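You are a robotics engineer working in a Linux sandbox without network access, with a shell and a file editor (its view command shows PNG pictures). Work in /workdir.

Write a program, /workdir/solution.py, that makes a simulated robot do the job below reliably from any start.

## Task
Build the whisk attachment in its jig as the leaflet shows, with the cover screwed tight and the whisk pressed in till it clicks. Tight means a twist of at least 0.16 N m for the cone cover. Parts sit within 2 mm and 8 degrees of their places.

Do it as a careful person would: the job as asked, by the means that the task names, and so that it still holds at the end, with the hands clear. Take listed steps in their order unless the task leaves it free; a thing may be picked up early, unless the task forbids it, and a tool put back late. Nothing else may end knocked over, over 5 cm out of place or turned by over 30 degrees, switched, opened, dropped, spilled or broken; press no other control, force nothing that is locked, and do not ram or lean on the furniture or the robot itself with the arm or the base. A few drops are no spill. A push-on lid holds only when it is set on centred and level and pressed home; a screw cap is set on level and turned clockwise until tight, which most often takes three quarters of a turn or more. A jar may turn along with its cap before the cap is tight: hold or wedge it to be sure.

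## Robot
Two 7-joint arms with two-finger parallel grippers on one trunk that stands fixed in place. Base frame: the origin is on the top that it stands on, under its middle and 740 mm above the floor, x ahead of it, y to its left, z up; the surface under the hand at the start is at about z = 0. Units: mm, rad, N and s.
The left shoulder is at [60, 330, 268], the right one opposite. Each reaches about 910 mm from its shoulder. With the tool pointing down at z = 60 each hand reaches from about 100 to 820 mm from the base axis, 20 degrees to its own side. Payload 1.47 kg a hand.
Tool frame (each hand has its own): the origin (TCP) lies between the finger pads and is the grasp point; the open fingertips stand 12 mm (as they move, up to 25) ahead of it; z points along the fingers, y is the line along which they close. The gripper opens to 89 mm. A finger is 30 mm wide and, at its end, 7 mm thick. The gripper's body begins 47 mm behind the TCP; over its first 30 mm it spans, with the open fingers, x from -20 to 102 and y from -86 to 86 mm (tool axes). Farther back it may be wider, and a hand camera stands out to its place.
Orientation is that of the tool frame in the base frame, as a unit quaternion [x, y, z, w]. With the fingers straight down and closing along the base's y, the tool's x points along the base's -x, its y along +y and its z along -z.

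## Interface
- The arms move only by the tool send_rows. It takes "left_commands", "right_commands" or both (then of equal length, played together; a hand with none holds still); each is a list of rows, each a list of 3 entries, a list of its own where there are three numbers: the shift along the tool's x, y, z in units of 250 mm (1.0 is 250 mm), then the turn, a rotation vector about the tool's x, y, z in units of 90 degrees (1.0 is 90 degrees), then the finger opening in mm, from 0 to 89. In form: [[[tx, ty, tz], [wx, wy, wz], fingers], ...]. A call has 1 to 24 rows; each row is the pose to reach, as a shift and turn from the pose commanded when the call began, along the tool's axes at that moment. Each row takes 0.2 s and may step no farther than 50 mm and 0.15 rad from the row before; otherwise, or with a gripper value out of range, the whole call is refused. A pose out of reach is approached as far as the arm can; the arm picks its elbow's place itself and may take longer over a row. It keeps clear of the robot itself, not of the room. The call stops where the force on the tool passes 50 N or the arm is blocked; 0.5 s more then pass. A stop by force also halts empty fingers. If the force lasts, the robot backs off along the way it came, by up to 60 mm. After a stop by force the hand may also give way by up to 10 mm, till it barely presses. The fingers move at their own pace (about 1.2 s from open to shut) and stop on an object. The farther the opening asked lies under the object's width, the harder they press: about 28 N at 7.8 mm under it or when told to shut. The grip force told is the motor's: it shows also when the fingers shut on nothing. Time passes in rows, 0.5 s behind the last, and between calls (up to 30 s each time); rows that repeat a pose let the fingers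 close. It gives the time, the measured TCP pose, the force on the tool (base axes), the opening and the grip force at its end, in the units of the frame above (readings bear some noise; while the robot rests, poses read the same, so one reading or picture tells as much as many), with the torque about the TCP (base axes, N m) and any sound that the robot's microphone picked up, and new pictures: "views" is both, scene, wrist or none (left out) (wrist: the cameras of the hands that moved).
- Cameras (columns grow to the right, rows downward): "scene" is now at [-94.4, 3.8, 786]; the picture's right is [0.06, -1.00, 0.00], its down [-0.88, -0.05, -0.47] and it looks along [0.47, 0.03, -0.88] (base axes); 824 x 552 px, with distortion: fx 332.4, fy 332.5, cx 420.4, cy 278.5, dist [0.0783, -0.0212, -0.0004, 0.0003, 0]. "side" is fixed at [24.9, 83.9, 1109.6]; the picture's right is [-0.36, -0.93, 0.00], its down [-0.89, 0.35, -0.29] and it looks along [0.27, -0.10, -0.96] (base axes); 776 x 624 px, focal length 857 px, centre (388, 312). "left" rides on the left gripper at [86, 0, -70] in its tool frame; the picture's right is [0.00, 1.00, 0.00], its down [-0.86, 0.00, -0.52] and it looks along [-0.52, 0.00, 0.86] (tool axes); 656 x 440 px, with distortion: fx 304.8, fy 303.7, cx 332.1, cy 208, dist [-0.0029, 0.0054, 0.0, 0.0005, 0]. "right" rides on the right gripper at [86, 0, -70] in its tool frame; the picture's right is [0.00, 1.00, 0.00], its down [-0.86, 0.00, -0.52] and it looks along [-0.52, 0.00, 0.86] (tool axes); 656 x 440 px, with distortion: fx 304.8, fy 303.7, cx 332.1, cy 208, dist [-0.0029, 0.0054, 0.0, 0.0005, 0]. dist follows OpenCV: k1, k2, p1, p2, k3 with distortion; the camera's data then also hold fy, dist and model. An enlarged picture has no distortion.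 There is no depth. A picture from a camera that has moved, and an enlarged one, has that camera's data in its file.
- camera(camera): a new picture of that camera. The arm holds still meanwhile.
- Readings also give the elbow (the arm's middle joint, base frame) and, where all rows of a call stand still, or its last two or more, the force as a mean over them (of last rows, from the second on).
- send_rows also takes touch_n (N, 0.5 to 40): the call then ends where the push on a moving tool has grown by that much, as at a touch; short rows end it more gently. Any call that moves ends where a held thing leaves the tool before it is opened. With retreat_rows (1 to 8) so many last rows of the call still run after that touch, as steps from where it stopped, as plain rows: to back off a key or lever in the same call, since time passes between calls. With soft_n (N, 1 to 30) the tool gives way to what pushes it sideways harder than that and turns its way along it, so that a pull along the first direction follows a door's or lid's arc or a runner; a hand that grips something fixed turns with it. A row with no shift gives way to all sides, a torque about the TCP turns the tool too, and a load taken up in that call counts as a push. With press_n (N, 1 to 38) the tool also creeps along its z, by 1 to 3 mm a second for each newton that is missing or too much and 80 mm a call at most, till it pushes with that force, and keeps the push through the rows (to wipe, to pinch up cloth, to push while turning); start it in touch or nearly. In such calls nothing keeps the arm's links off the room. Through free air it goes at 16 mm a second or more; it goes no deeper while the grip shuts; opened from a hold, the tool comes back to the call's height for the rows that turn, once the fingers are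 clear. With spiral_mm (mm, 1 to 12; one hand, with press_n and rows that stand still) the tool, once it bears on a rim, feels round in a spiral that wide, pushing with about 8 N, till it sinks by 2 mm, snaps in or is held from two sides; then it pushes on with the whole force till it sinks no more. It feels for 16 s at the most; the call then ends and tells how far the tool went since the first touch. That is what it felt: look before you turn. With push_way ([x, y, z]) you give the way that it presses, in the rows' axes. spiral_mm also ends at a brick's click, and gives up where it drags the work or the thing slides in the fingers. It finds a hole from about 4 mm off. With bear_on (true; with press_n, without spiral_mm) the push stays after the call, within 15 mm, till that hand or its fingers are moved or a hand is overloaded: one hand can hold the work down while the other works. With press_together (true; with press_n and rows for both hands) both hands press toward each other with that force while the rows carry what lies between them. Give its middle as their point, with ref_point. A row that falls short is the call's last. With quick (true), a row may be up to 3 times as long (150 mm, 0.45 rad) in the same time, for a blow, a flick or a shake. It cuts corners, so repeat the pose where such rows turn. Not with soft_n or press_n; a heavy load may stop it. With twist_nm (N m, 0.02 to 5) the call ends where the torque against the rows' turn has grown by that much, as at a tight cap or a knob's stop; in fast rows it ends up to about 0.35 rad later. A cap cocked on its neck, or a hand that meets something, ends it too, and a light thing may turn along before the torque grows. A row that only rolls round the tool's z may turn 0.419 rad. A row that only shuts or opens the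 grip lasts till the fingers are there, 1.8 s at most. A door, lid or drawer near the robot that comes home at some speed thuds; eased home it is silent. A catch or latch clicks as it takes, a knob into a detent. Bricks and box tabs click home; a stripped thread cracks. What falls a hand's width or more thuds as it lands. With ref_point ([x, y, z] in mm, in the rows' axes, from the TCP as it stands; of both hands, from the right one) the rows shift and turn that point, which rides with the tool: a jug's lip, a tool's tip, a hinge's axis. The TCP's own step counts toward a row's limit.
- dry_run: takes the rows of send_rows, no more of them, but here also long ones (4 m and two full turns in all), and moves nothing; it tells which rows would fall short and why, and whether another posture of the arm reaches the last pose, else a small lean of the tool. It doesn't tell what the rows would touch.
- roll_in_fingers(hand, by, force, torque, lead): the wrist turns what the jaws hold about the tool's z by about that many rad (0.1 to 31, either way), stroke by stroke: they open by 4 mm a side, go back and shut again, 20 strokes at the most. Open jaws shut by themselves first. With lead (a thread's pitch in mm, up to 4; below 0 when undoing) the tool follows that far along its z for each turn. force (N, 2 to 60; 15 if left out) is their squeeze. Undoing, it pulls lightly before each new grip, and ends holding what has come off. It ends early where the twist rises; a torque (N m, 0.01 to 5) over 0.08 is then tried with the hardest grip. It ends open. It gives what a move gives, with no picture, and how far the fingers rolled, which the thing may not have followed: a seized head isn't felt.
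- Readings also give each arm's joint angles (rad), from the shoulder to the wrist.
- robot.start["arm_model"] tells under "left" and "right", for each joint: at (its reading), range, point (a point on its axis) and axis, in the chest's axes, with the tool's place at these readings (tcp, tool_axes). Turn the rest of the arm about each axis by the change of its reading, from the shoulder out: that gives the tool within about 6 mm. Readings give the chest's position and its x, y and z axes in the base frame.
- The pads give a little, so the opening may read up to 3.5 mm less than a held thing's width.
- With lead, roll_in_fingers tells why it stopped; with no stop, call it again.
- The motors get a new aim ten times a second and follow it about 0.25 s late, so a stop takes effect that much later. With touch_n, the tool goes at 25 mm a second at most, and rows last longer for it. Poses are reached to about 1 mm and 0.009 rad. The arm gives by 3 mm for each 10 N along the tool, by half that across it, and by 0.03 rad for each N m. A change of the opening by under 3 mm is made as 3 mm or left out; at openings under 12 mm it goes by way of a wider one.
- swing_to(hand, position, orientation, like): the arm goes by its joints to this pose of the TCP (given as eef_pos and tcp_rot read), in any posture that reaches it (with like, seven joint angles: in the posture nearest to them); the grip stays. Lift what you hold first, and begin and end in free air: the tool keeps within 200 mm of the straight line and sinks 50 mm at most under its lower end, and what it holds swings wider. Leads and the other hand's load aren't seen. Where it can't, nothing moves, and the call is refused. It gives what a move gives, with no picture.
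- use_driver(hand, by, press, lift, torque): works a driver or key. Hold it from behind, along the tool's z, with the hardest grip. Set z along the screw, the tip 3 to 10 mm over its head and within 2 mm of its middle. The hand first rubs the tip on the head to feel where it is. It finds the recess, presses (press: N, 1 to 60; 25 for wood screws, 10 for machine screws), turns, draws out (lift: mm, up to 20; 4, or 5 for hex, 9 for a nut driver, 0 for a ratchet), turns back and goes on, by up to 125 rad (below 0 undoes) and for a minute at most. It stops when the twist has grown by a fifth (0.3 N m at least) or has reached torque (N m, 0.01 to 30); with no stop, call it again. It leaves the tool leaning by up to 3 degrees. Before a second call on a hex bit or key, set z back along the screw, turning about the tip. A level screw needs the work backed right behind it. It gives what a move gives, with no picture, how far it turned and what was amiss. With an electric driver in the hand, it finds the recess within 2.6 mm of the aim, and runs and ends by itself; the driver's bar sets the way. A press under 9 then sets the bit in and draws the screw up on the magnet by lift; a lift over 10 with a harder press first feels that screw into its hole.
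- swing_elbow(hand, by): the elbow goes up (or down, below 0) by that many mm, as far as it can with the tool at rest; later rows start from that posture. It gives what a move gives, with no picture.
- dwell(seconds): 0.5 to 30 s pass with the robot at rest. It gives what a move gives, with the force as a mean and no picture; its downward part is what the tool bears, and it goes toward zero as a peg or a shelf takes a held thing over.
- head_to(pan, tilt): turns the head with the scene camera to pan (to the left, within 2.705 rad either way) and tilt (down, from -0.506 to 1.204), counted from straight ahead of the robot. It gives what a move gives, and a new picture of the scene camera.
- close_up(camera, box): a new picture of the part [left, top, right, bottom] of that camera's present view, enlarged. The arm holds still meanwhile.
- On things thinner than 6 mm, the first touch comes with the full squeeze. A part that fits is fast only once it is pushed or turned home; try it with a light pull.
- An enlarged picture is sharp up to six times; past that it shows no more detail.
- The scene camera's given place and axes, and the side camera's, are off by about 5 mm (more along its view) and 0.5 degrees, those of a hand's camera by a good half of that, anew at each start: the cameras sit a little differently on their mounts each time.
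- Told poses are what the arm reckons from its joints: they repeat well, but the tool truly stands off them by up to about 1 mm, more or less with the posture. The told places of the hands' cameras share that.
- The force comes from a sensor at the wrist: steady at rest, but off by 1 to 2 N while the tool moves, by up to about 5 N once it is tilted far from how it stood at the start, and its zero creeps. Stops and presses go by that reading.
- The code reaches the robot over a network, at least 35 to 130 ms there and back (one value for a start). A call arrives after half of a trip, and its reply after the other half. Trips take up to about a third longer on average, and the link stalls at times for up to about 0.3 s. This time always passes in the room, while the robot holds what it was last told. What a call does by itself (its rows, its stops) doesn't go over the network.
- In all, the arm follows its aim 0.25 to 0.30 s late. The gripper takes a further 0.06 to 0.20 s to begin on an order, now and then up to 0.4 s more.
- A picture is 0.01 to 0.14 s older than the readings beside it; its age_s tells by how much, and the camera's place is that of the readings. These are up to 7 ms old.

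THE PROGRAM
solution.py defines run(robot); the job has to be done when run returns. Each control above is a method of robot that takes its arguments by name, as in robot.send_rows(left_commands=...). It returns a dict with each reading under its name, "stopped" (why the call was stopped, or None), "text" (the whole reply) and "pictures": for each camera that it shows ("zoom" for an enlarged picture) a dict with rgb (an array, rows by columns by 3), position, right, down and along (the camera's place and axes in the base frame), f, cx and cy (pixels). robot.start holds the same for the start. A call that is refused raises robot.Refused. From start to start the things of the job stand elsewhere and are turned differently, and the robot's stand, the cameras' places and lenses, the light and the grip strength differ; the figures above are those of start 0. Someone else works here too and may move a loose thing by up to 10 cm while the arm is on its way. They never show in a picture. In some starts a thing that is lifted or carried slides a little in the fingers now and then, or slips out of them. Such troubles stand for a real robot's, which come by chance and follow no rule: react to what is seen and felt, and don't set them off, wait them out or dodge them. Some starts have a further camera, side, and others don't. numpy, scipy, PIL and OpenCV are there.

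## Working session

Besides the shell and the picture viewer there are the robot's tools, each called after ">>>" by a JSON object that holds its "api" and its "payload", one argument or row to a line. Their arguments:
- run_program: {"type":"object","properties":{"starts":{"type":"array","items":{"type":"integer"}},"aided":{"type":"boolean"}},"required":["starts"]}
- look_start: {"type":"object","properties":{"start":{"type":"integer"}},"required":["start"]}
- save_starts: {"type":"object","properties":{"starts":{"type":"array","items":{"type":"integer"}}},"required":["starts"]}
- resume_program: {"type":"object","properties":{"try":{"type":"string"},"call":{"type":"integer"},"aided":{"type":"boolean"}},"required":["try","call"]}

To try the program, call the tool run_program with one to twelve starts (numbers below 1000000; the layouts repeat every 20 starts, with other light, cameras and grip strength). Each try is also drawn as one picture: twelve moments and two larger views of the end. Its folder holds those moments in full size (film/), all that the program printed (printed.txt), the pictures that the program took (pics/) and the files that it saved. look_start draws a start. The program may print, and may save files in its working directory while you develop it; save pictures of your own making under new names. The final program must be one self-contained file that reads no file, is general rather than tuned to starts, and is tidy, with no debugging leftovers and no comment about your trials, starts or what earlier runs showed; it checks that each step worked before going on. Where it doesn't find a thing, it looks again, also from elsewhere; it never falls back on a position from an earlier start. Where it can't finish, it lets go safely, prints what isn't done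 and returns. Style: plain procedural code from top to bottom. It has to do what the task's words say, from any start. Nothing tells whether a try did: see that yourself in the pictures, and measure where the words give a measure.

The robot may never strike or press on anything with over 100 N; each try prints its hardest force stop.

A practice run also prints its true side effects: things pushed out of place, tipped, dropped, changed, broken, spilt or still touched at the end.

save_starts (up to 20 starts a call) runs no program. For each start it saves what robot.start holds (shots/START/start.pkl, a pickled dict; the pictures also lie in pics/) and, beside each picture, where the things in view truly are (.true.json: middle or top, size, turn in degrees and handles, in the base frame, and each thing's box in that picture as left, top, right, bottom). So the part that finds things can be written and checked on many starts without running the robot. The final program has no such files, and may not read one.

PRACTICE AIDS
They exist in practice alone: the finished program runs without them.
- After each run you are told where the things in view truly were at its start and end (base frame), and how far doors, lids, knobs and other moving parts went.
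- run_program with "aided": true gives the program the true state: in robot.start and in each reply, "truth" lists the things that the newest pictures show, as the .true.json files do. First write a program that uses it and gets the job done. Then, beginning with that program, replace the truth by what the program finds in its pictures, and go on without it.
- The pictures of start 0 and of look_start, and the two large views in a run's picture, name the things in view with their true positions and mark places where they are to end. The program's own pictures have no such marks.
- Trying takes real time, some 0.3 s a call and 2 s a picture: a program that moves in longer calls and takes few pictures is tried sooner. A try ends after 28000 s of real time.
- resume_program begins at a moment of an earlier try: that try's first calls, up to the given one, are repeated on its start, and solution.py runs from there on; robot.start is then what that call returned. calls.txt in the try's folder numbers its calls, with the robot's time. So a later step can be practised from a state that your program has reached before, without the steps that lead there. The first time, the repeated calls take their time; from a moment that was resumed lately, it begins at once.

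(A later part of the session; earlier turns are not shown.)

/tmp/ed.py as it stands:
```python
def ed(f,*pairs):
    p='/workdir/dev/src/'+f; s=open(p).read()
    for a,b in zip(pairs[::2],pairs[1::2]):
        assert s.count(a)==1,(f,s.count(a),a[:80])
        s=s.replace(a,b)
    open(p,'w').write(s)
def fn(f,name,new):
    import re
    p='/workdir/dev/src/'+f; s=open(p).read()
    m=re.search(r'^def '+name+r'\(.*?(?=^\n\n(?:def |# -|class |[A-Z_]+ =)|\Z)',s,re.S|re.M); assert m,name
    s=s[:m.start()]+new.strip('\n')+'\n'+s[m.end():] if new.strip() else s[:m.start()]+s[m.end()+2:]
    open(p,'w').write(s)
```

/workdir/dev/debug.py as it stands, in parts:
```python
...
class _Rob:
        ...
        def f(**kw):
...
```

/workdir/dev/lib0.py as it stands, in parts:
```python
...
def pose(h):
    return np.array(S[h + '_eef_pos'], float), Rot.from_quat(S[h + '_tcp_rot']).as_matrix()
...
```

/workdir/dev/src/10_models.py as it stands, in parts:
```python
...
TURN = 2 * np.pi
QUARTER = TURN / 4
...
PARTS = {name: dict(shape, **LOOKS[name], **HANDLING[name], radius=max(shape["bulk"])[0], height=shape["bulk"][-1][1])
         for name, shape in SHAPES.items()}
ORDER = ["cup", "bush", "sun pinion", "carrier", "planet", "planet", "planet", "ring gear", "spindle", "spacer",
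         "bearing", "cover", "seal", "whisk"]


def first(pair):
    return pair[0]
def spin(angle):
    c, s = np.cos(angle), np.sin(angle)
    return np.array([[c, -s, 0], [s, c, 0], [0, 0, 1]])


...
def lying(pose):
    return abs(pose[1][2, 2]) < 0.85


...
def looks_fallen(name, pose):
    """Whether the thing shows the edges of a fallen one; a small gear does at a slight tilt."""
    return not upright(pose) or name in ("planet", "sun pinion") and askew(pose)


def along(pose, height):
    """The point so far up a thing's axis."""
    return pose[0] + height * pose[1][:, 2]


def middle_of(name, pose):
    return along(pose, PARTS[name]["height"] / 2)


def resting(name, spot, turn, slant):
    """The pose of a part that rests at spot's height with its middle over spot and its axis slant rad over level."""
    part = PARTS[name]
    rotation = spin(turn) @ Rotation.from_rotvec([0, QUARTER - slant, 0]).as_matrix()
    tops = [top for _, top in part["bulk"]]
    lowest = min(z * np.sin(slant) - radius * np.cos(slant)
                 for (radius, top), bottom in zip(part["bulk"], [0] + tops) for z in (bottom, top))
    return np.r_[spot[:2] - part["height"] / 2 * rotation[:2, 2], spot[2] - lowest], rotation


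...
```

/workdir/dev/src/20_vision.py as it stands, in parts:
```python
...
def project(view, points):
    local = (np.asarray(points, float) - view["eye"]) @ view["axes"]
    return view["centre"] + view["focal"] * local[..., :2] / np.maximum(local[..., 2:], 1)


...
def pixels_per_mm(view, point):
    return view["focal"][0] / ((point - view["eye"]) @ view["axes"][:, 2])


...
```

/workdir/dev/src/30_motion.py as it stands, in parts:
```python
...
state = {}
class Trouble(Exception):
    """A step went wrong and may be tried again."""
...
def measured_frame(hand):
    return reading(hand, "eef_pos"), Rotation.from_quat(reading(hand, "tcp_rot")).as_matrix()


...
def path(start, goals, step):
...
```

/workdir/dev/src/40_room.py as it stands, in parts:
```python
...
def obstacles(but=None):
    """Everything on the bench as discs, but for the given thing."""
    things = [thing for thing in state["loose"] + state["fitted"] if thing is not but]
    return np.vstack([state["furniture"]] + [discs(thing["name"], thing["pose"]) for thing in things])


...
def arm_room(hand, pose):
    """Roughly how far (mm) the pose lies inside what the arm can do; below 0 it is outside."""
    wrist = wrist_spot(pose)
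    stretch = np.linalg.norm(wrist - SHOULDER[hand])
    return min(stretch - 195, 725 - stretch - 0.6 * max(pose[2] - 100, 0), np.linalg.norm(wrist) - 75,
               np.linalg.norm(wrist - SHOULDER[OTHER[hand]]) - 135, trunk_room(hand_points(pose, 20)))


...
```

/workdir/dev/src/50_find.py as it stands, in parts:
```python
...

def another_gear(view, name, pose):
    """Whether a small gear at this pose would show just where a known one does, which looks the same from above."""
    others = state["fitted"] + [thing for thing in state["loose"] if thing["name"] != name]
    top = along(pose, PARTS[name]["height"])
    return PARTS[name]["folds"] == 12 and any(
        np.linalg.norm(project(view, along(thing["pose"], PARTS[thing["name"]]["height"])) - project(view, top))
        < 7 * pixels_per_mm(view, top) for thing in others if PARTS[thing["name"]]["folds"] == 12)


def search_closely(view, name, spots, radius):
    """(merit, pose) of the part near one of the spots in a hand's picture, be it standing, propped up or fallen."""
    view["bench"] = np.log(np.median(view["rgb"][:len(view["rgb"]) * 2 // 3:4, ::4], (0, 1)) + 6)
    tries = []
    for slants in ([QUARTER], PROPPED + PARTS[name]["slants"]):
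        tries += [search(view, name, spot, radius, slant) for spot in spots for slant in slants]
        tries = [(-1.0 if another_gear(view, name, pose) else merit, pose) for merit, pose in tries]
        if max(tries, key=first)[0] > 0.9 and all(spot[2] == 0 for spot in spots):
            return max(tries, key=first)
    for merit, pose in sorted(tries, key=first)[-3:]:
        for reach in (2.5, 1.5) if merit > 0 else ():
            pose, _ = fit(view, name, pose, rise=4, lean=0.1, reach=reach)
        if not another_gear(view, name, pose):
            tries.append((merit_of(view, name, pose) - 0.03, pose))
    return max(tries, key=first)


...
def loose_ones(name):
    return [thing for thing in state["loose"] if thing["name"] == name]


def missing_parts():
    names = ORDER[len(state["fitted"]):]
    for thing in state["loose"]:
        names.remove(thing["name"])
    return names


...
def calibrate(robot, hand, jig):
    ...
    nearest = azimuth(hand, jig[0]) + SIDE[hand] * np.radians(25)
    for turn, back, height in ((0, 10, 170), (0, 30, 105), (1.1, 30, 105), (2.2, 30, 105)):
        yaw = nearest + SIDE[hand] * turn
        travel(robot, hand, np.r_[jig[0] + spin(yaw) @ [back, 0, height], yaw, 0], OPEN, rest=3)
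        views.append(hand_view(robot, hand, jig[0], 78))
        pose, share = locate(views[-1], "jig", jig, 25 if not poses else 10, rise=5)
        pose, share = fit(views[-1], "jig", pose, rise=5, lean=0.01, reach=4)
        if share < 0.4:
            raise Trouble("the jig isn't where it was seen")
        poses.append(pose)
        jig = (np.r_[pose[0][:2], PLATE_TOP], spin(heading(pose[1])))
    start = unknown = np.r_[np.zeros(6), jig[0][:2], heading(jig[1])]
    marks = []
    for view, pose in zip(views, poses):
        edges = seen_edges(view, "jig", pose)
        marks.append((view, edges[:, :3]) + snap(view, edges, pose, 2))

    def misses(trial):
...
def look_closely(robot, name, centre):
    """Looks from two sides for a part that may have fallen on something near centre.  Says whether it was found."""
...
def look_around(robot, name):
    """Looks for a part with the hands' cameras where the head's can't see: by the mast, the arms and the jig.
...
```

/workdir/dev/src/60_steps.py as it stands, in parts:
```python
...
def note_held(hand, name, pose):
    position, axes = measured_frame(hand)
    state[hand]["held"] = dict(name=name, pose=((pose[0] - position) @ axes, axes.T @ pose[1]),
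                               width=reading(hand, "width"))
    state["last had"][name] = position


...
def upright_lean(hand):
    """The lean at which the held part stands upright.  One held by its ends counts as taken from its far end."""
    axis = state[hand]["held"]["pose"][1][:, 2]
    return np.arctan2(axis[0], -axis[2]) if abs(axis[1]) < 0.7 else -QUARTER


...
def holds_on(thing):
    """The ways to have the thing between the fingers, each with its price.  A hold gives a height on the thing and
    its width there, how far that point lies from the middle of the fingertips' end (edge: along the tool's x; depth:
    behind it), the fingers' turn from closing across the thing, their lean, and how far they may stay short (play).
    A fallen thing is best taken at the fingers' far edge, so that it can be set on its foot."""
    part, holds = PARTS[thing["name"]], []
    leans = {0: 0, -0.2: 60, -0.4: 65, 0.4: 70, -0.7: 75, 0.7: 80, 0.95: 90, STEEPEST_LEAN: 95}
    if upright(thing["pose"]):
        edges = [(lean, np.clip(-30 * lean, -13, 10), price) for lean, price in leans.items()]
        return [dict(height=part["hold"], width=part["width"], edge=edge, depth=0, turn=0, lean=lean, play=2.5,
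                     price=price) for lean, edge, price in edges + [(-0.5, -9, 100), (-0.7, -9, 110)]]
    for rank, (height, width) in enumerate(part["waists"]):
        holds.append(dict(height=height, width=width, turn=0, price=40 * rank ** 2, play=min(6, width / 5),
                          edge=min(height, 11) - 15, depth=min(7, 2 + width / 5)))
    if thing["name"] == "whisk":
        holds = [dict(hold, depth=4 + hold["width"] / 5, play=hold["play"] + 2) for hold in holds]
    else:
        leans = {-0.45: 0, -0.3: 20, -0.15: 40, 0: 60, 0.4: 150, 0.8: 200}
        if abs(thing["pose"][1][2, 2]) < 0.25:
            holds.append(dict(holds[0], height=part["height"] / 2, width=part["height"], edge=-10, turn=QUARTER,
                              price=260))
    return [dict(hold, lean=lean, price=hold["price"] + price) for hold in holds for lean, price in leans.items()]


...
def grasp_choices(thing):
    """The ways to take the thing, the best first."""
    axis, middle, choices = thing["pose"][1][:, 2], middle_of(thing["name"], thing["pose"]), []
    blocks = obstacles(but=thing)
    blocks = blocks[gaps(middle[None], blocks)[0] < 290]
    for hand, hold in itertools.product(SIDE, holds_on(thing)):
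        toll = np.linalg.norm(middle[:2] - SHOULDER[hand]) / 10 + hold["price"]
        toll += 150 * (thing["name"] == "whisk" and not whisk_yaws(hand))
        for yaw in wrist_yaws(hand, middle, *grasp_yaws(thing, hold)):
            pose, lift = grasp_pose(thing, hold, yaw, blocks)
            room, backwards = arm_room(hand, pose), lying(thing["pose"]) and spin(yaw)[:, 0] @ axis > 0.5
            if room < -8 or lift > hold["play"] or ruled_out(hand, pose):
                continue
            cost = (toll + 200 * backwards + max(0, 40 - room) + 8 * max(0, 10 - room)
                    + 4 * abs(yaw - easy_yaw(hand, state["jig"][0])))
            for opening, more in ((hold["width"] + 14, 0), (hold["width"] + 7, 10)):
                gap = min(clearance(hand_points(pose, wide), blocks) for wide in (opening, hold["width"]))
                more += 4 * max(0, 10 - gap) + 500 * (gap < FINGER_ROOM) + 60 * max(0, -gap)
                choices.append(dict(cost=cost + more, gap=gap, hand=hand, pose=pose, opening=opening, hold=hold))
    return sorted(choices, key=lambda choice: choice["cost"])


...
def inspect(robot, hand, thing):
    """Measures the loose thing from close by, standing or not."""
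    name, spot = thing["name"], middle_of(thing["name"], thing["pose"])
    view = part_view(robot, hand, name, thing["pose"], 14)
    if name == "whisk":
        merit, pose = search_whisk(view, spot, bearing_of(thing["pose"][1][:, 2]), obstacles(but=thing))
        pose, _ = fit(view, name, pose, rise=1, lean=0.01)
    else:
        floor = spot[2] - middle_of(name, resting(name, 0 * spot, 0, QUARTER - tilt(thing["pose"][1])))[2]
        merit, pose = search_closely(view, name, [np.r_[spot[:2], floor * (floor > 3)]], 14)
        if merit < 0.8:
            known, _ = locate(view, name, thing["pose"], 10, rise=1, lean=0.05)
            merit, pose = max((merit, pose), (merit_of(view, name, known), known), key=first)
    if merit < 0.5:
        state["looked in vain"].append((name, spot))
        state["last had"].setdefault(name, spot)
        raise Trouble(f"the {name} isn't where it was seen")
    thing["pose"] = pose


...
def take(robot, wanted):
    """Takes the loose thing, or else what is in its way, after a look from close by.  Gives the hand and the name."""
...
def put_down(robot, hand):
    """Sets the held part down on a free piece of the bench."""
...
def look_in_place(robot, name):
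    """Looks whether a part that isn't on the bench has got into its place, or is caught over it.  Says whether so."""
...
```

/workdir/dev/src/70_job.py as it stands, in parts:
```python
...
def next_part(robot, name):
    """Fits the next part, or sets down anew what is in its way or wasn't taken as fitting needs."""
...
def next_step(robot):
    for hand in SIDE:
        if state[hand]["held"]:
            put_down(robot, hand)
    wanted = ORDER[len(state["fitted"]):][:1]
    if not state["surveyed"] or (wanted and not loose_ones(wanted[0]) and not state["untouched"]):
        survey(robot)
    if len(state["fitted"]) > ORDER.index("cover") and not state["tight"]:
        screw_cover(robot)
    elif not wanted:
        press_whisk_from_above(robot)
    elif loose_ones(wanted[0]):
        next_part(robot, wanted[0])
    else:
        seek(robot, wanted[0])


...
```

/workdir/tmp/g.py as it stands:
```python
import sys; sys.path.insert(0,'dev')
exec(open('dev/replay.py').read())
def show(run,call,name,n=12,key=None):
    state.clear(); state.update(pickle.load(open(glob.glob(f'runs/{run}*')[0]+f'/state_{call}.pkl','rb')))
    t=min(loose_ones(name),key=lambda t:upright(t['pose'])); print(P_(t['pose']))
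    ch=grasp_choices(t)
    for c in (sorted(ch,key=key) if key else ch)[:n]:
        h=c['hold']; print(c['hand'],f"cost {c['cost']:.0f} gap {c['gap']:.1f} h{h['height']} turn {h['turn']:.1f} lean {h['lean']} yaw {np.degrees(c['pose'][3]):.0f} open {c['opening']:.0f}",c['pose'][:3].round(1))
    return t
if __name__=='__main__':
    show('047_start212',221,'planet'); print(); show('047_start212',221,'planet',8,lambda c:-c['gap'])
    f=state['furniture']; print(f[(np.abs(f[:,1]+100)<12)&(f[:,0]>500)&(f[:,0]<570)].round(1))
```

```bash
cd /workdir && export OMP_NUM_THREADS=1 && cat > tmp/e.py <<'E'
import sys; sys.path.insert(0,'dev')
from ed import ed, fn
ed('10_models.py','''         "bearing", "cover", "seal", "whisk"]
''','''         "bearing", "cover", "seal", "whisk"]
SMALL_GEARS = ["sun pinion", "planet"]
SAME_AT_BOTH_ENDS = ["bush", "planet", "ring gear", "spacer", "bearing", "seal"]
''','''name in ("planet", "sun pinion") and askew''','''name in SMALL_GEARS and askew''',
'''def resting(name, spot, turn, slant):''','''def pointing(name, pose, way):
    """The pose or, for a lying part that is the same at both ends, the one of its two whose axis points that way."""
    if name in SAME_AT_BOTH_ENDS and lying(pose) and pose[1][:, 2] @ way < 0:
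        return along(pose, PARTS[name]["height"]), pose[1] * [1, -1, -1]
    return pose


def resting(name, spot, turn, slant):''')
fn('50_find.py','another_gear','''def another_gear(view, name, pose, but):
    """Whether a small gear at this pose would show just where a known one does, but for the given one."""
    gears = [(name, pose)] + [(thing["name"], thing["pose"]) for thing in state["fitted"] + state["loose"]
                              if thing["name"] in SMALL_GEARS and thing is not but]
    pixels = project(view, [along(place, PARTS[gear]["height"] - 5) for gear, place in gears])
    near = np.linalg.norm(pixels[1:] - pixels[0], axis=1) < 7 * pixels_per_mm(view, pose[0])
    return name in SMALL_GEARS and near.any()
''')
ed('50_find.py','def search_closely(view, name, spots, radius):','def search_closely(view, name, spots, radius, known=None):',
'''    """(merit, pose) of the part near one of the spots in a hand's picture, be it standing, propped up or fallen."""''',
'''    """(merit, pose) of the part near one of the spots in a hand's picture, be it standing, propped up or fallen.
    known is the loose thing that it has been noted as, if any."""''',
'-1.0 if another_gear(view, name, pose) else','-1.0 if another_gear(view, name, pose, known) else',
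'if not another_gear(view, name, pose):','if not another_gear(view, name, pose, known):')
ed('60_steps.py','floor * (floor > 3)]], 14)','floor * (floor > 3)]], 14, thing)',
'''isn't where it was seen")
    thing["pose"] = pose''','''isn't where it was seen")
    thing["pose"] = pointing(name, pose, thing["pose"][1][:, 2])''',
'''    position, axes = measured_frame(hand)
    note_held(hand, name, (found[0] + axes[:, 1] * ((position - along(found, height)) @ axes[:, 1]), found[1]))''',
'''    position, axes = measured_frame(hand)
    drawn = found[0] + axes[:, 1] * ((position - along(found, height)) @ axes[:, 1])
    note_held(hand, name, pointing(name, (drawn, found[1]), axes[:, 0]))''',
'''One held by its ends counts as taken from its far end."""''','''One held crosswise counts as taken from its far end."""''',
'abs(axis[1]) < 0.7','abs(axis[1]) < 0.3',
'''        if abs(thing["pose"][1][2, 2]) < 0.25:
            holds.append(dict(holds[0], height=part["height"] / 2, width=part["height"], edge=-10, turn=QUARTER,
                              price=260))
''','''        for turn in np.arange(1, 8) * TURN / 16 if thing["name"] in SAME_AT_BOTH_ENDS else [QUARTER]:
            width = abs(np.cos(turn)) * holds[0]["width"] + np.sin(turn) * part["height"]
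            if abs(thing["pose"][1][2, 2]) < 0.25:
                holds.append(dict(holds[0], height=part["height"] / 2, width=width, edge=-7 - 3 * np.sin(turn) ** 4,
                                  turn=turn, price=260 + 60 * abs(np.sin(2 * turn))))
''',
'''            room, backwards = arm_room(hand, pose), lying(thing["pose"]) and spin(yaw)[:, 0] @ axis > 0.5
''','''            room, axis = arm_room(hand, pose), pointing(thing["name"], thing["pose"], -spin(yaw)[:, 0])[1][:, 2]
            backwards = lying(thing["pose"]) and spin(yaw)[:, 0] @ axis > 0.5
''','''    axis, middle, choices = thing["pose"][1][:, 2], middle_of(thing["name"], thing["pose"]), []
    blocks = obstacles(but=thing)
''','''    middle, blocks, choices = middle_of(thing["name"], thing["pose"]), obstacles(but=thing), []
''')
fn('70_job.py','seek','''def found_again(robot, name):
    """Looks for a part that got lost while it was handled: in its place, on the jig and where it was lost.
    Says whether there is such a part and it was found."""
    if name == "whisk" or name not in missing_parts() or name not in state["last had"]:
        return False
    return look_in_place(robot, name) or any(look_closely(robot, name, centre)
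                                             for centre in (state["jig"][0], state["last had"][name]))


def seek(robot, name):
    """Looks for a part that the head's camera didn't show: all round, and under the whisk."""
    may_hide = loose_ones("whisk") and not state["whisk moved"]
    if (name in state["last had"] or not may_hide) and look_around(robot, name):
        return
    if not may_hide:
        state["looked in vain"] = []
        raise Trouble(f"the {name} is nowhere to be seen")
    hand, taken = take(robot, loose_ones("whisk")[0])
    put_down(robot, hand)
    state["whisk moved"] = taken == "whisk"
''')
ed('70_job.py','''    elif loose_ones(wanted[0]):
        next_part(robot, wanted[0])
''','''    elif found_again(robot, wanted[0]):
        print(f"The {wanted[0]} is found again.")
    elif loose_ones(wanted[0]):
        next_part(robot, wanted[0])
''')
E
python tmp/e.py; python - <<'E'
import sys; sys.path.insert(0,'tmp')
exec(open('tmp/g.py').read().split("if __name__")[0])
import time
for call in (205,237,276):
    fs=sorted(glob.glob('runs/048_start204*/state_*.pkl'))
print([f.split('_')[-1] for f in fs])
E
```

```text
['102.pkl', '118.pkl', '129.pkl', '144.pkl', '171.pkl', '186.pkl', '215.pkl', '250.pkl', '281.pkl', '305.pkl', '328.pkl', '370.pkl', '393.pkl', '47.pkl', '56.pkl', '86.pkl']
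```

```bash
cd /workdir && cat dev/lg.sh; grep -n "TROUBLE\|DROPPED\|>> " runs/048_start204*/log.txt | sed -n 14,60p | cut -c1-160
```

```text
#!/bin/bash
# lg.sh RUN [from-call] [to-call] : compact log; ALL=1 shows plain moves too
f=$(ls -d /workdir/runs/$1*)/log.txt
awk -v a=${2:-0} -v b=${3:-9999} '{n=substr($1,2)+0; if(n>=a&&n<=b) print}' $f | if [ -n "$ALL" ]; then cat; else grep -v "fit .* jig" | grep -v -E "^\[[0-9]+\] send .* w [0-9.]+ *$" | grep -v -E "touch=4 *$"; fi | cut -c1-${W:-230}
141:[118] >> take planet
148:[124] >> line_up right 0
154:[129] DROPPED planet row 1 of 5 [380.5, 12.6, 87.0] w 0.0 None
156:[129] TROUBLE the planet slipped out of the fingers
158:[129] >> survey
167:[142] >> take planet
173:[144] TROUBLE no hand reaches the planet
175:[144] >> survey
183:[156] >> take planet
189:[161] >> line_up left 0
203:[171] >> take planet
209:[176] >> line_up left 0
223:[186] >> survey
231:[198] >> take planet
261:[215] TROUBLE the fingers have no room at the planet
263:[215] >> survey
272:[228] >> take planet
313:[250] TROUBLE the fingers didn't get down to the planet
315:[250] >> survey
324:[263] >> take planet
355:[281] TROUBLE the fingers have no room at the planet
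357:[281] >> survey
365:[293] >> take whisk
373:[299] >> put_down right
381:[305] >> survey
390:[318] >> take planet
407:[328] TROUBLE the fingers didn't get down to the planet
409:[328] >> survey
417:[340] >> look_around planet
431:[370] >> take planet
467:[393] TROUBLE the fingers have no room at the planet
```

```bash
cd /workdir && export OMP_NUM_THREADS=1 && python - <<'E'
import sys,time
exec(open('tmp/g.py').read().split("if __name__")[0])
for run,call in (('048_start204',215),('048_start204',250),('048_start204',281),('048_start204',393),('047_start212',221)):
    t=time.time(); show(run,call,'planet',5); print(time.time()-t,'\n')
E
dev/lg.sh 048_start210 | grep -B14 "didn't get down" | cut -c1-200; dev/lg.sh 048_start214 | grep -B14 "didn't get down" | cut -c1-200
```

```text
511.0 103.5 2.1 y-49.6 t15.5
left cost 184 gap 2.3 h5.5 turn 0.0 lean 1.2 yaw 134 open 28 [499.  115.9  28.6]
left cost 187 gap 2.8 h5.5 turn 0.0 lean 0.95 yaw 134 open 21 [503.  111.7  32.6]
left cost 188 gap 3.7 h5.5 turn 0.0 lean 1.2 yaw 134 open 21 [499.  115.9  28.6]
right cost 202 gap 2.3 h5.5 turn 0.0 lean 1.2 yaw -226 open 28 [499.  115.9  28.6]
right cost 205 gap 2.8 h5.5 turn 0.0 lean 0.95 yaw -226 open 21 [503.  111.7  32.6]
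0.152313232421875 

522.5 91.2 7.9 y132.3 t92.3
left cost 447 gap 1.8 h5.125 turn 0.8 lean -0.15 yaw -3 open 32 [508.4  95.5  28.6]
left cost 457 gap 1.8 h5.125 turn 0.8 lean -0.15 yaw -3 open 25 [508.4  95.5  28.6]
right cost 457 gap 1.8 h5.125 turn 0.8 lean -0.15 yaw -3 open 32 [508.4  95.5  28.6]
left cost 466 gap 2.0 h5.125 turn 0.8 lean 0 yaw -3 open 32 [511.3  95.4  27.9]
right cost 467 gap 1.8 h5.125 turn 0.8 lean -0.15 yaw -3 open 25 [508.4  95.5  28.6]
0.7188098430633545 

521.8 89.0 7.6 y132.6 t90.0
left cost 439 gap 3.6 h5.125 turn 0.8 lean -0.15 yaw -2 open 32 [507.7  93.2  28.6]
right cost 450 gap 3.6 h5.125 turn 0.8 lean -0.15 yaw -2 open 32 [507.7  93.2  28.6]
left cost 451 gap 3.2 h5.125 turn 0.8 lean -0.15 yaw -2 open 25 [507.7  93.2  28.6]
left cost 459 gap 3.7 h5.125 turn 0.8 lean 0 yaw -2 open 32 [510.6  93.1  27.8]
right cost 461 gap 3.2 h5.125 turn 0.8 lean -0.15 yaw -2 open 25 [507.7  93.2  28.6]
0.7314441204071045 

515.2 97.5 7.6 y-47.4 t82.0
left cost 433 gap 5.3 h5.125 turn 0.8 lean -0.15 yaw -2 open 32 [508.   94.2  28.6]
right cost 443 gap 5.3 h5.125 turn 0.8 lean -0.15 yaw -2 open 32 [508.   94.2  28.6]
left cost 444 gap 5.0 h5.125 turn 0.8 lean -0.15 yaw -2 open 25 [508.   94.2  28.6]
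left cost 452 gap 5.5 h5.125 turn 0.8 lean 0 yaw -2 open 32 [510.9  94.1  28.5]
right cost 454 gap 5.0 h5.125 turn 0.8 lean -0.15 yaw -2 open 25 [508.   94.2  28.6]
0.7146098613739014 

528.8 -94.5 7.3 y-82.0 t90.1
right cost 982 gap -1.2 h5.125 turn 1.6 lean -0.15 yaw 8 open 17 [ 516.8 -101.4   28.5]
right cost 990 gap -1.5 h5.125 turn 1.6 lean -0.15 yaw 8 open 24 [ 516.8 -101.4   28.5]
left cost 990 gap -1.2 h5.125 turn 1.6 lean -0.15 yaw 8 open 17 [ 516.8 -101.4   28.5]
left cost 998 gap -1.5 h5.125 turn 1.6 lean -0.15 yaw 8 open 24 [ 516.8 -101.4   28.5]
right cost 1049 gap -1.9 h5.125 turn 1.6 lean 0 yaw 8 open 17 [ 519.6 -101.    27.3]
0.7254893779754639 

[193] >> take planet
[198]   srch 87 planet 332.5 107.7 0.0 y9.4 t0.0 s 2.03
[201] >> line_up left 0
[203]   fit 88 planet 407.0 38.3 64.6 y37.9 t1.7 s 0.87
[204]   fit 89 sun pinion 379.1 1.3 18.0 y18.6 t0.0 s 0.95
[204]   fit 90 carrier 378.9 1.0 29.4 y26.4 t0.0 s 0.94
[204]   fit 91 carrier 378.9 1.0 29.4 y26.5 t0.0 s 0.94
[206] send l 431.3 391.7 6.0 72.8 y71.7 l0.1 F 0.0 -0.3 0.6 T -0.01 q -0.0 0.3 0.8 2.2 -0.4 0.7 -0.9 g 27.7 w 12.9 touch=7 
[211]   fit 92 planet 391.7 6.1 36.7 y73.1 t0.2 s 0.9
[211] MARK 5 fitted
[211] >> take planet
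[212] dry every row is in reach
[215]   srch 93 planet 512.6 44.8 0.0 y12.1 t0.0 s 1.96
[217] send l 449.8 495.2 49.1 42.6 y166.1 l69.3 F -1.7 0.8 0.6 T -0.05 q -1.4 -1.3 2.3 2.5 0.4 -0.9 1.0 g 0.2 w 28.1 touch=4 the left wrist leant on something, up to 54 N | hardest press of base, trun
[217] TROUBLE the fingers didn't get down to the planet
--
[219] send l 458.4 330.2 460.2 320.3 y74.7 l0.2 F 0.2 -0.5 0.5 T 0.0 q 0.0 -0.7 -0.4 2.3 -0.2 1.5 -2.1 g 0.1 w 28.1  hardest press of base, trunk or arm so far: 53 N | stops so far: 1
[220] swin l 460.1 329.8 460.2 319.9 y74.5 l-0.1 F -0.1 -0.4 0.4 T -0.01 q 0.8 -1.0 -0.7 2.3 -0.6 1.7 -1.6 g 0.1 w 28.1  hardest press of base, trunk or arm so far: 53 N | stops so far: 1
[221] swin r 462.6 330.0 -460.0 320.2 y-74.5 l-0.1 F -0.6 -0.4 -0.5 T 0.01 q 0.8 -1.0 -0.7 2.3 -0.6 1.7 -1.6 g 0.1 w 46.4  hardest press of base, trunk or arm so far: 53 N | stops so far: 1
[222] head r 463.7 330.1 -459.9 320.1 y-74.5 l-0.1 F -0.4 -0.4 -0.5 T 0.0 q 0.8 -1.0 -0.7 2.3 -0.6 1.7 -1.6 g 0.0 w 46.4 pan=0.0 tilt=1.09 hardest press of base, trunk or arm so far: 53 N | stops so f
[229] swin l 467.9 329.9 460.3 320.3 y74.7 l-0.1 F 0.1 -0.5 0.7 T 0.0 q -0.4 -0.6 -0.0 2.3 -0.0 1.4 -2.3 g 0.0 w 28.1  hardest press of base, trunk or arm so far: 53 N | stops so far: 1
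[230] swin r 470.1 330.1 -460.2 319.7 y-74.6 l-0.1 F -0.4 -0.1 -0.8 T 0.0 q -0.4 -0.6 0.0 2.3 -0.0 1.4 -2.3 g 0.2 w 46.4  hardest press of base, trunk or arm so far: 53 N | stops so far: 1
[230] NOTED 7s whisk 321 -92 T83; cover 293 190; ring gear 167 -2; spindle 213 219; bearing 358 -334; spacer 228 108; planet 383 -243; seal 351 357; planet 512 44 MISSING []
[230] >> take planet
[231] dry every row is in reach
[232] send r 487.9 428.3 -175.6 179.4 y-175.9 l-0.1 F -0.1 -0.8 -0.4 T 0.0 q -0.6 -0.3 1.0 2.4 0.3 1.0 0.1 g 0.1 w 28.5  hardest press of base, trunk or arm so far: 53 N | stops so far: 1
[233] send r 493.3 493.9 49.0 57.7 y165.5 l68.7 F 0.5 -0.2 -2.4 T -0.01 q 0.6 0.7 0.6 2.0 -1.8 1.4 2.6 g 0.0 w 28.5  hardest press of base, trunk or arm so far: 53 N | stops so far: 1
[234]   srch 94 planet 511.9 44.5 0.1 y12.3 t0.0 s 2.0
[235] send r 494.5 494.0 48.5 45.0 y165.3 l68.7 F 0.6 -0.2 -2.5 T -0.02 q 0.6 0.8 0.5 2.0 -1.8 1.4 2.6 g 0.0 w 28.5  hardest press of base, trunk or arm so far: 53 N | stops so far: 1
[236] send r 496.2 493.7 49.4 29.5 y166.1 l68.6 F 0.7 -0.2 -2.7 T -0.01 q 0.6 0.8 0.5 2.0 -1.9 1.4 2.6 g 0.1 w 28.5 touch=4 hardest press of base, trunk or arm so far: 53 N | stops so far: 1 | stopped
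[236] TROUBLE the fingers didn't get down to the planet
[168]   srch 44 carrier 81.6 36.1 0.3 y36.6 t0.2 s 1.22
[171] >> line_up left 0
[174]   fit 45 carrier 314.2 10.2 59.2 y-128.9 t0.6 s 0.88
[174]   fit 46 carrier 314.2 10.2 59.2 y-128.9 t0.6 s 0.88
[175]   fit 47 bush 280.5 -1.6 24.2 y-5.1 t0.0 s 0.49
[177] send l 375.0 280.8 -0.7 58.8 y18.6 l-0.1 F -0.2 0.5 2.6 T 0.01 q -0.7 -0.7 1.7 2.4 0.9 0.9 -2.5 g 27.9 w 36.4 touch=7 
[182]   fit 48 carrier 281.0 -0.8 29.2 y-128.4 t0.3 s 0.92
[182]   fit 49 carrier 281.0 -0.8 29.2 y-128.4 t0.3 s 0.92
[182] MARK 4 fitted
[182] >> take planet
[185] dry every row is in reach
[187]   srch 50 planet 196.2 -137.5 0.0 y5.7 t0.0 s 2.02
[188] send r 392.1 196.6 -138.3 55.0 y-17.6 l-0.1 F -0.5 -0.1 0.0 T 0.02 q -1.0 1.6 1.7 2.9 -1.4 1.6 -1.0 g 0.2 w 27.5  right hand out of reach, approached as far as the arm can: row 1 (row 1: the arm
[189] send r 392.9 196.5 -138.2 55.2 y-17.6 l-0.1 F -0.6 -0.2 0.2 T 0.02 q -1.0 1.6 1.7 2.9 -1.4 1.6 -1.0 g 0.0 w 27.5 touch=4 right hand out of reach, approached as far as the arm can: row 1 (row 1: 
[189] TROUBLE the fingers didn't get down to the planet
```

```bash
cd /workdir && ALL=1 W=520 dev/lg.sh 048_start210 211 250 | cut -c1-520; ls runs/048_start210*/ | head -30; ls runs/048_start210*/film
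```

```text
[211]   fit 92 planet 391.7 6.1 36.7 y73.1 t0.2 s 0.9
[211] MARK 5 fitted
[211] >> take planet
[212] dry every row is in reach
[213] send l 445.4 464.2 53.7 104.8 y166.7 l47.6 F -1.3 0.8 0.5 T -0.08 q -1.2 -0.6 1.9 2.7 -0.1 -0.5 0.9 g 0.1 w 28.1  
[214] send l 447.4 493.7 48.6 57.8 y165.4 l68.9 F -1.7 0.8 0.7 T -0.06 q -1.3 -1.2 2.2 2.6 0.3 -0.9 1.1 g 0.1 w 28.1  
[215]   srch 93 planet 512.6 44.8 0.0 y12.1 t0.0 s 1.96
[216] send l 448.6 494.8 49.2 45.2 y165.9 l68.9 F -1.6 0.7 0.5 T -0.04 q -1.4 -1.3 2.3 2.5 0.4 -0.9 1.0 g 0.1 w 28.1  
[217] send l 449.8 495.2 49.1 42.6 y166.1 l69.3 F -1.7 0.8 0.6 T -0.05 q -1.4 -1.3 2.3 2.5 0.4 -0.9 1.0 g 0.2 w 28.1 touch=4 the left wrist leant on something, up to 54 N | hardest press of base, trunk or arm so far: 53 N | stops so far: 1 | stopped in row 4 (left hand): the arm was blocked (hand on something outside); the commanded pose is now the measured one
[217] TROUBLE the fingers didn't get down to the planet
[217] MARK trouble
[217] >> survey
[218] send l 455.0 362.5 314.7 209.8 y137.9 l-0.0 F -0.3 -0.8 0.3 T -0.02 q -0.0 -0.6 0.1 2.6 0.1 1.1 -0.7 g 0.0 w 28.1  the left wrist leant on something, up to 10 N | hardest press of base, trunk or arm so far: 53 N | stops so far: 1
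[219] send l 458.4 330.2 460.2 320.3 y74.7 l0.2 F 0.2 -0.5 0.5 T 0.0 q 0.0 -0.7 -0.4 2.3 -0.2 1.5 -2.1 g 0.1 w 28.1  hardest press of base, trunk or arm so far: 53 N | stops so far: 1
[220] swin l 460.1 329.8 460.2 319.9 y74.5 l-0.1 F -0.1 -0.4 0.4 T -0.01 q 0.8 -1.0 -0.7 2.3 -0.6 1.7 -1.6 g 0.1 w 28.1  hardest press of base, trunk or arm so far: 53 N | stops so far: 1
[221] swin r 462.6 330.0 -460.0 320.2 y-74.5 l-0.1 F -0.6 -0.4 -0.5 T 0.01 q 0.8 -1.0 -0.7 2.3 -0.6 1.7 -1.6 g 0.1 w 46.4  hardest press of base, trunk or arm so far: 53 N | stops so far: 1
[222] head r 463.7 330.1 -459.9 320.1 y-74.5 l-0.1 F -0.4 -0.4 -0.5 T 0.0 q 0.8 -1.0 -0.7 2.3 -0.6 1.7 -1.6 g 0.0 w 46.4 pan=0.0 tilt=1.09 hardest press of base, trunk or arm so far: 53 N | stops so far: 1
[229] swin l 467.9 329.9 460.3 320.3 y74.7 l-0.1 F 0.1 -0.5 0.7 T 0.0 q -0.4 -0.6 -0.0 2.3 -0.0 1.4 -2.3 g 0.0 w 28.1  hardest press of base, trunk or arm so far: 53 N | stops so far: 1
[230] swin r 470.1 330.1 -460.2 319.7 y-74.6 l-0.1 F -0.4 -0.1 -0.8 T 0.0 q -0.4 -0.6 0.0 2.3 -0.0 1.4 -2.3 g 0.2 w 46.4  hardest press of base, trunk or arm so far: 53 N | stops so far: 1
[230] NOTED 7s whisk 321 -92 T83; cover 293 190; ring gear 167 -2; spindle 213 219; bearing 358 -334; spacer 228 108; planet 383 -243; seal 351 357; planet 512 44 MISSING []
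[230] >> take planet
[231] dry every row is in reach
[232] send r 487.9 428.3 -175.6 179.4 y-175.9 l-0.1 F -0.1 -0.8 -0.4 T 0.0 q -0.6 -0.3 1.0 2.4 0.3 1.0 0.1 g 0.1 w 28.5  hardest press of base, trunk or arm so far: 53 N | stops so far: 1
[233] send r 493.3 493.9 49.0 57.7 y165.5 l68.7 F 0.5 -0.2 -2.4 T -0.01 q 0.6 0.7 0.6 2.0 -1.8 1.4 2.6 g 0.0 w 28.5  hardest press of base, trunk or arm so far: 53 N | stops so far: 1
[234]   srch 94 planet 511.9 44.5 0.1 y12.3 t0.0 s 2.0
[235] send r 494.5 494.0 48.5 45.0 y165.3 l68.7 F 0.6 -0.2 -2.5 T -0.02 q 0.6 0.8 0.5 2.0 -1.8 1.4 2.6 g 0.0 w 28.5  hardest press of base, trunk or arm so far: 53 N | stops so far: 1
[236] send r 496.2 493.7 49.4 29.5 y166.1 l68.6 F 0.7 -0.2 -2.7 T -0.01 q 0.6 0.8 0.5 2.0 -1.9 1.4 2.6 g 0.1 w 28.5 touch=4 hardest press of base, trunk or arm so far: 53 N | stops so far: 1 | stopped in row 4 (right hand): TOUCH
[236] TROUBLE the fingers didn't get down to the planet
[236] MARK trouble
[236] >> survey
[237] swin l 498.4 329.9 459.8 319.7 y74.5 l-0.1 F 0.2 -0.4 0.4 T -0.01 q 0.8 -1.0 -0.7 2.3 -0.6 1.7 -1.6 g 0.0 w 28.1  hardest press of base, trunk or arm so far: 53 N | stops so far: 1
[238] send r 503.5 429.7 -209.5 179.0 y-166.3 l0.3 F -0.3 0.0 -0.5 T 0.0 q -0.4 -0.3 0.7 2.4 0.2 0.9 -0.1 g 0.2 w 28.5  hardest press of base, trunk or arm so far: 53 N | stops so far: 1
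[239] send r 508.1 330.9 -460.4 320.1 y-74.2 l-0.0 F 0.0 -0.1 -0.9 T -0.01 q -0.3 -0.6 -0.1 2.3 -0.1 1.4 -2.2 g 0.0 w 28.5  hardest press of base, trunk or arm so far: 53 N | stops so far: 1
[240] swin r 510.2 330.3 -460.5 319.8 y-74.4 l0.2 F -0.6 -0.5 -1.0 T 0.0 q 0.8 -1.0 -0.7 2.3 -0.6 1.7 -1.6 g 0.1 w 28.5  hardest press of base, trunk or arm so far: 53 N | stops so far: 1
[241] head r 511.3 330.0 -460.3 320.0 y-74.4 l0.1 F -0.7 -0.4 -0.9 T -0.01 q 0.8 -1.0 -0.7 2.3 -0.6 1.7 -1.6 g 0.2 w 28.5 pan=0.0 tilt=1.09 hardest press of base, trunk or arm so far: 53 N | stops so far: 1
[248] swin l 515.5 330.0 459.5 320.2 y74.5 l0.0 F 0.2 -0.5 0.7 T -0.01 q -0.4 -0.6 -0.0 2.3 -0.0 1.4 -2.3 g 0.1 w 28.1  hardest press of base, trunk or arm so far: 53 N | stops so far: 1
[249] swin r 517.7 330.3 -460.1 319.8 y-74.7 l-0.1 F 0.0 -0.4 -0.7 T -0.01 q -0.4 -0.6 -0.0 2.3 -0.0 1.4 -2.3 g 0.0 w 28.5  hardest press of base, trunk or arm so far: 53 N | stops so far: 1
[249] NOTED 7s whisk 321 -92 T83; cover 293 190; ring gear 167 -2; spindle 213 219; bearing 358 -334; spacer 228 108; planet 383 -243; seal 351 357; planet 512 44 MISSING []
[249] >> take planet
[250] dry every row is in reach
calls.txt
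film
film.png
fit001.jpg
fit002.jpg
fit003.jpg
fit004.jpg
fit005.jpg
fit006.jpg
fit007.jpg
fit008.jpg
fit009.jpg
fit010.jpg
fit011.jpg
fit012.jpg
fit013.jpg
fit014.jpg
fit015.jpg
fit016.jpg
fit017.jpg
fit018.jpg
fit019.jpg
fit020.jpg
fit021.jpg
fit022.jpg
fit023.jpg
fit024.jpg
fit025.jpg
fit026.jpg
fit027.jpg
00_0s.png
01_36s.png
02_80s.png
03_152s.png
04_237s.png
05_321s.png
06_407s.png
07_539s.png
08_724s.png
09_877s.png
10_972s.png
11_1066s.png
```

```bash
cd /workdir && grep -l "leant on" runs/*/log.txt | while read f; do echo $f; grep "leant on" $f | cut -c1-260; done | tail -60
```

```text
runs/048_start210/log.txt
[217] send l 449.8 495.2 49.1 42.6 y166.1 l69.3 F -1.7 0.8 0.6 T -0.05 q -1.4 -1.3 2.3 2.5 0.4 -0.9 1.0 g 0.2 w 28.1 touch=4 the left wrist leant on something, up to 54 N | hardest press of base, trunk or arm so far: 53 N | stops so far: 1 | stopped in row 4 (
[218] send l 455.0 362.5 314.7 209.8 y137.9 l-0.0 F -0.3 -0.8 0.3 T -0.02 q -0.0 -0.6 0.1 2.6 0.1 1.1 -0.7 g 0.0 w 28.1  the left wrist leant on something, up to 10 N | hardest press of base, trunk or arm so far: 53 N | stops so far: 1
```

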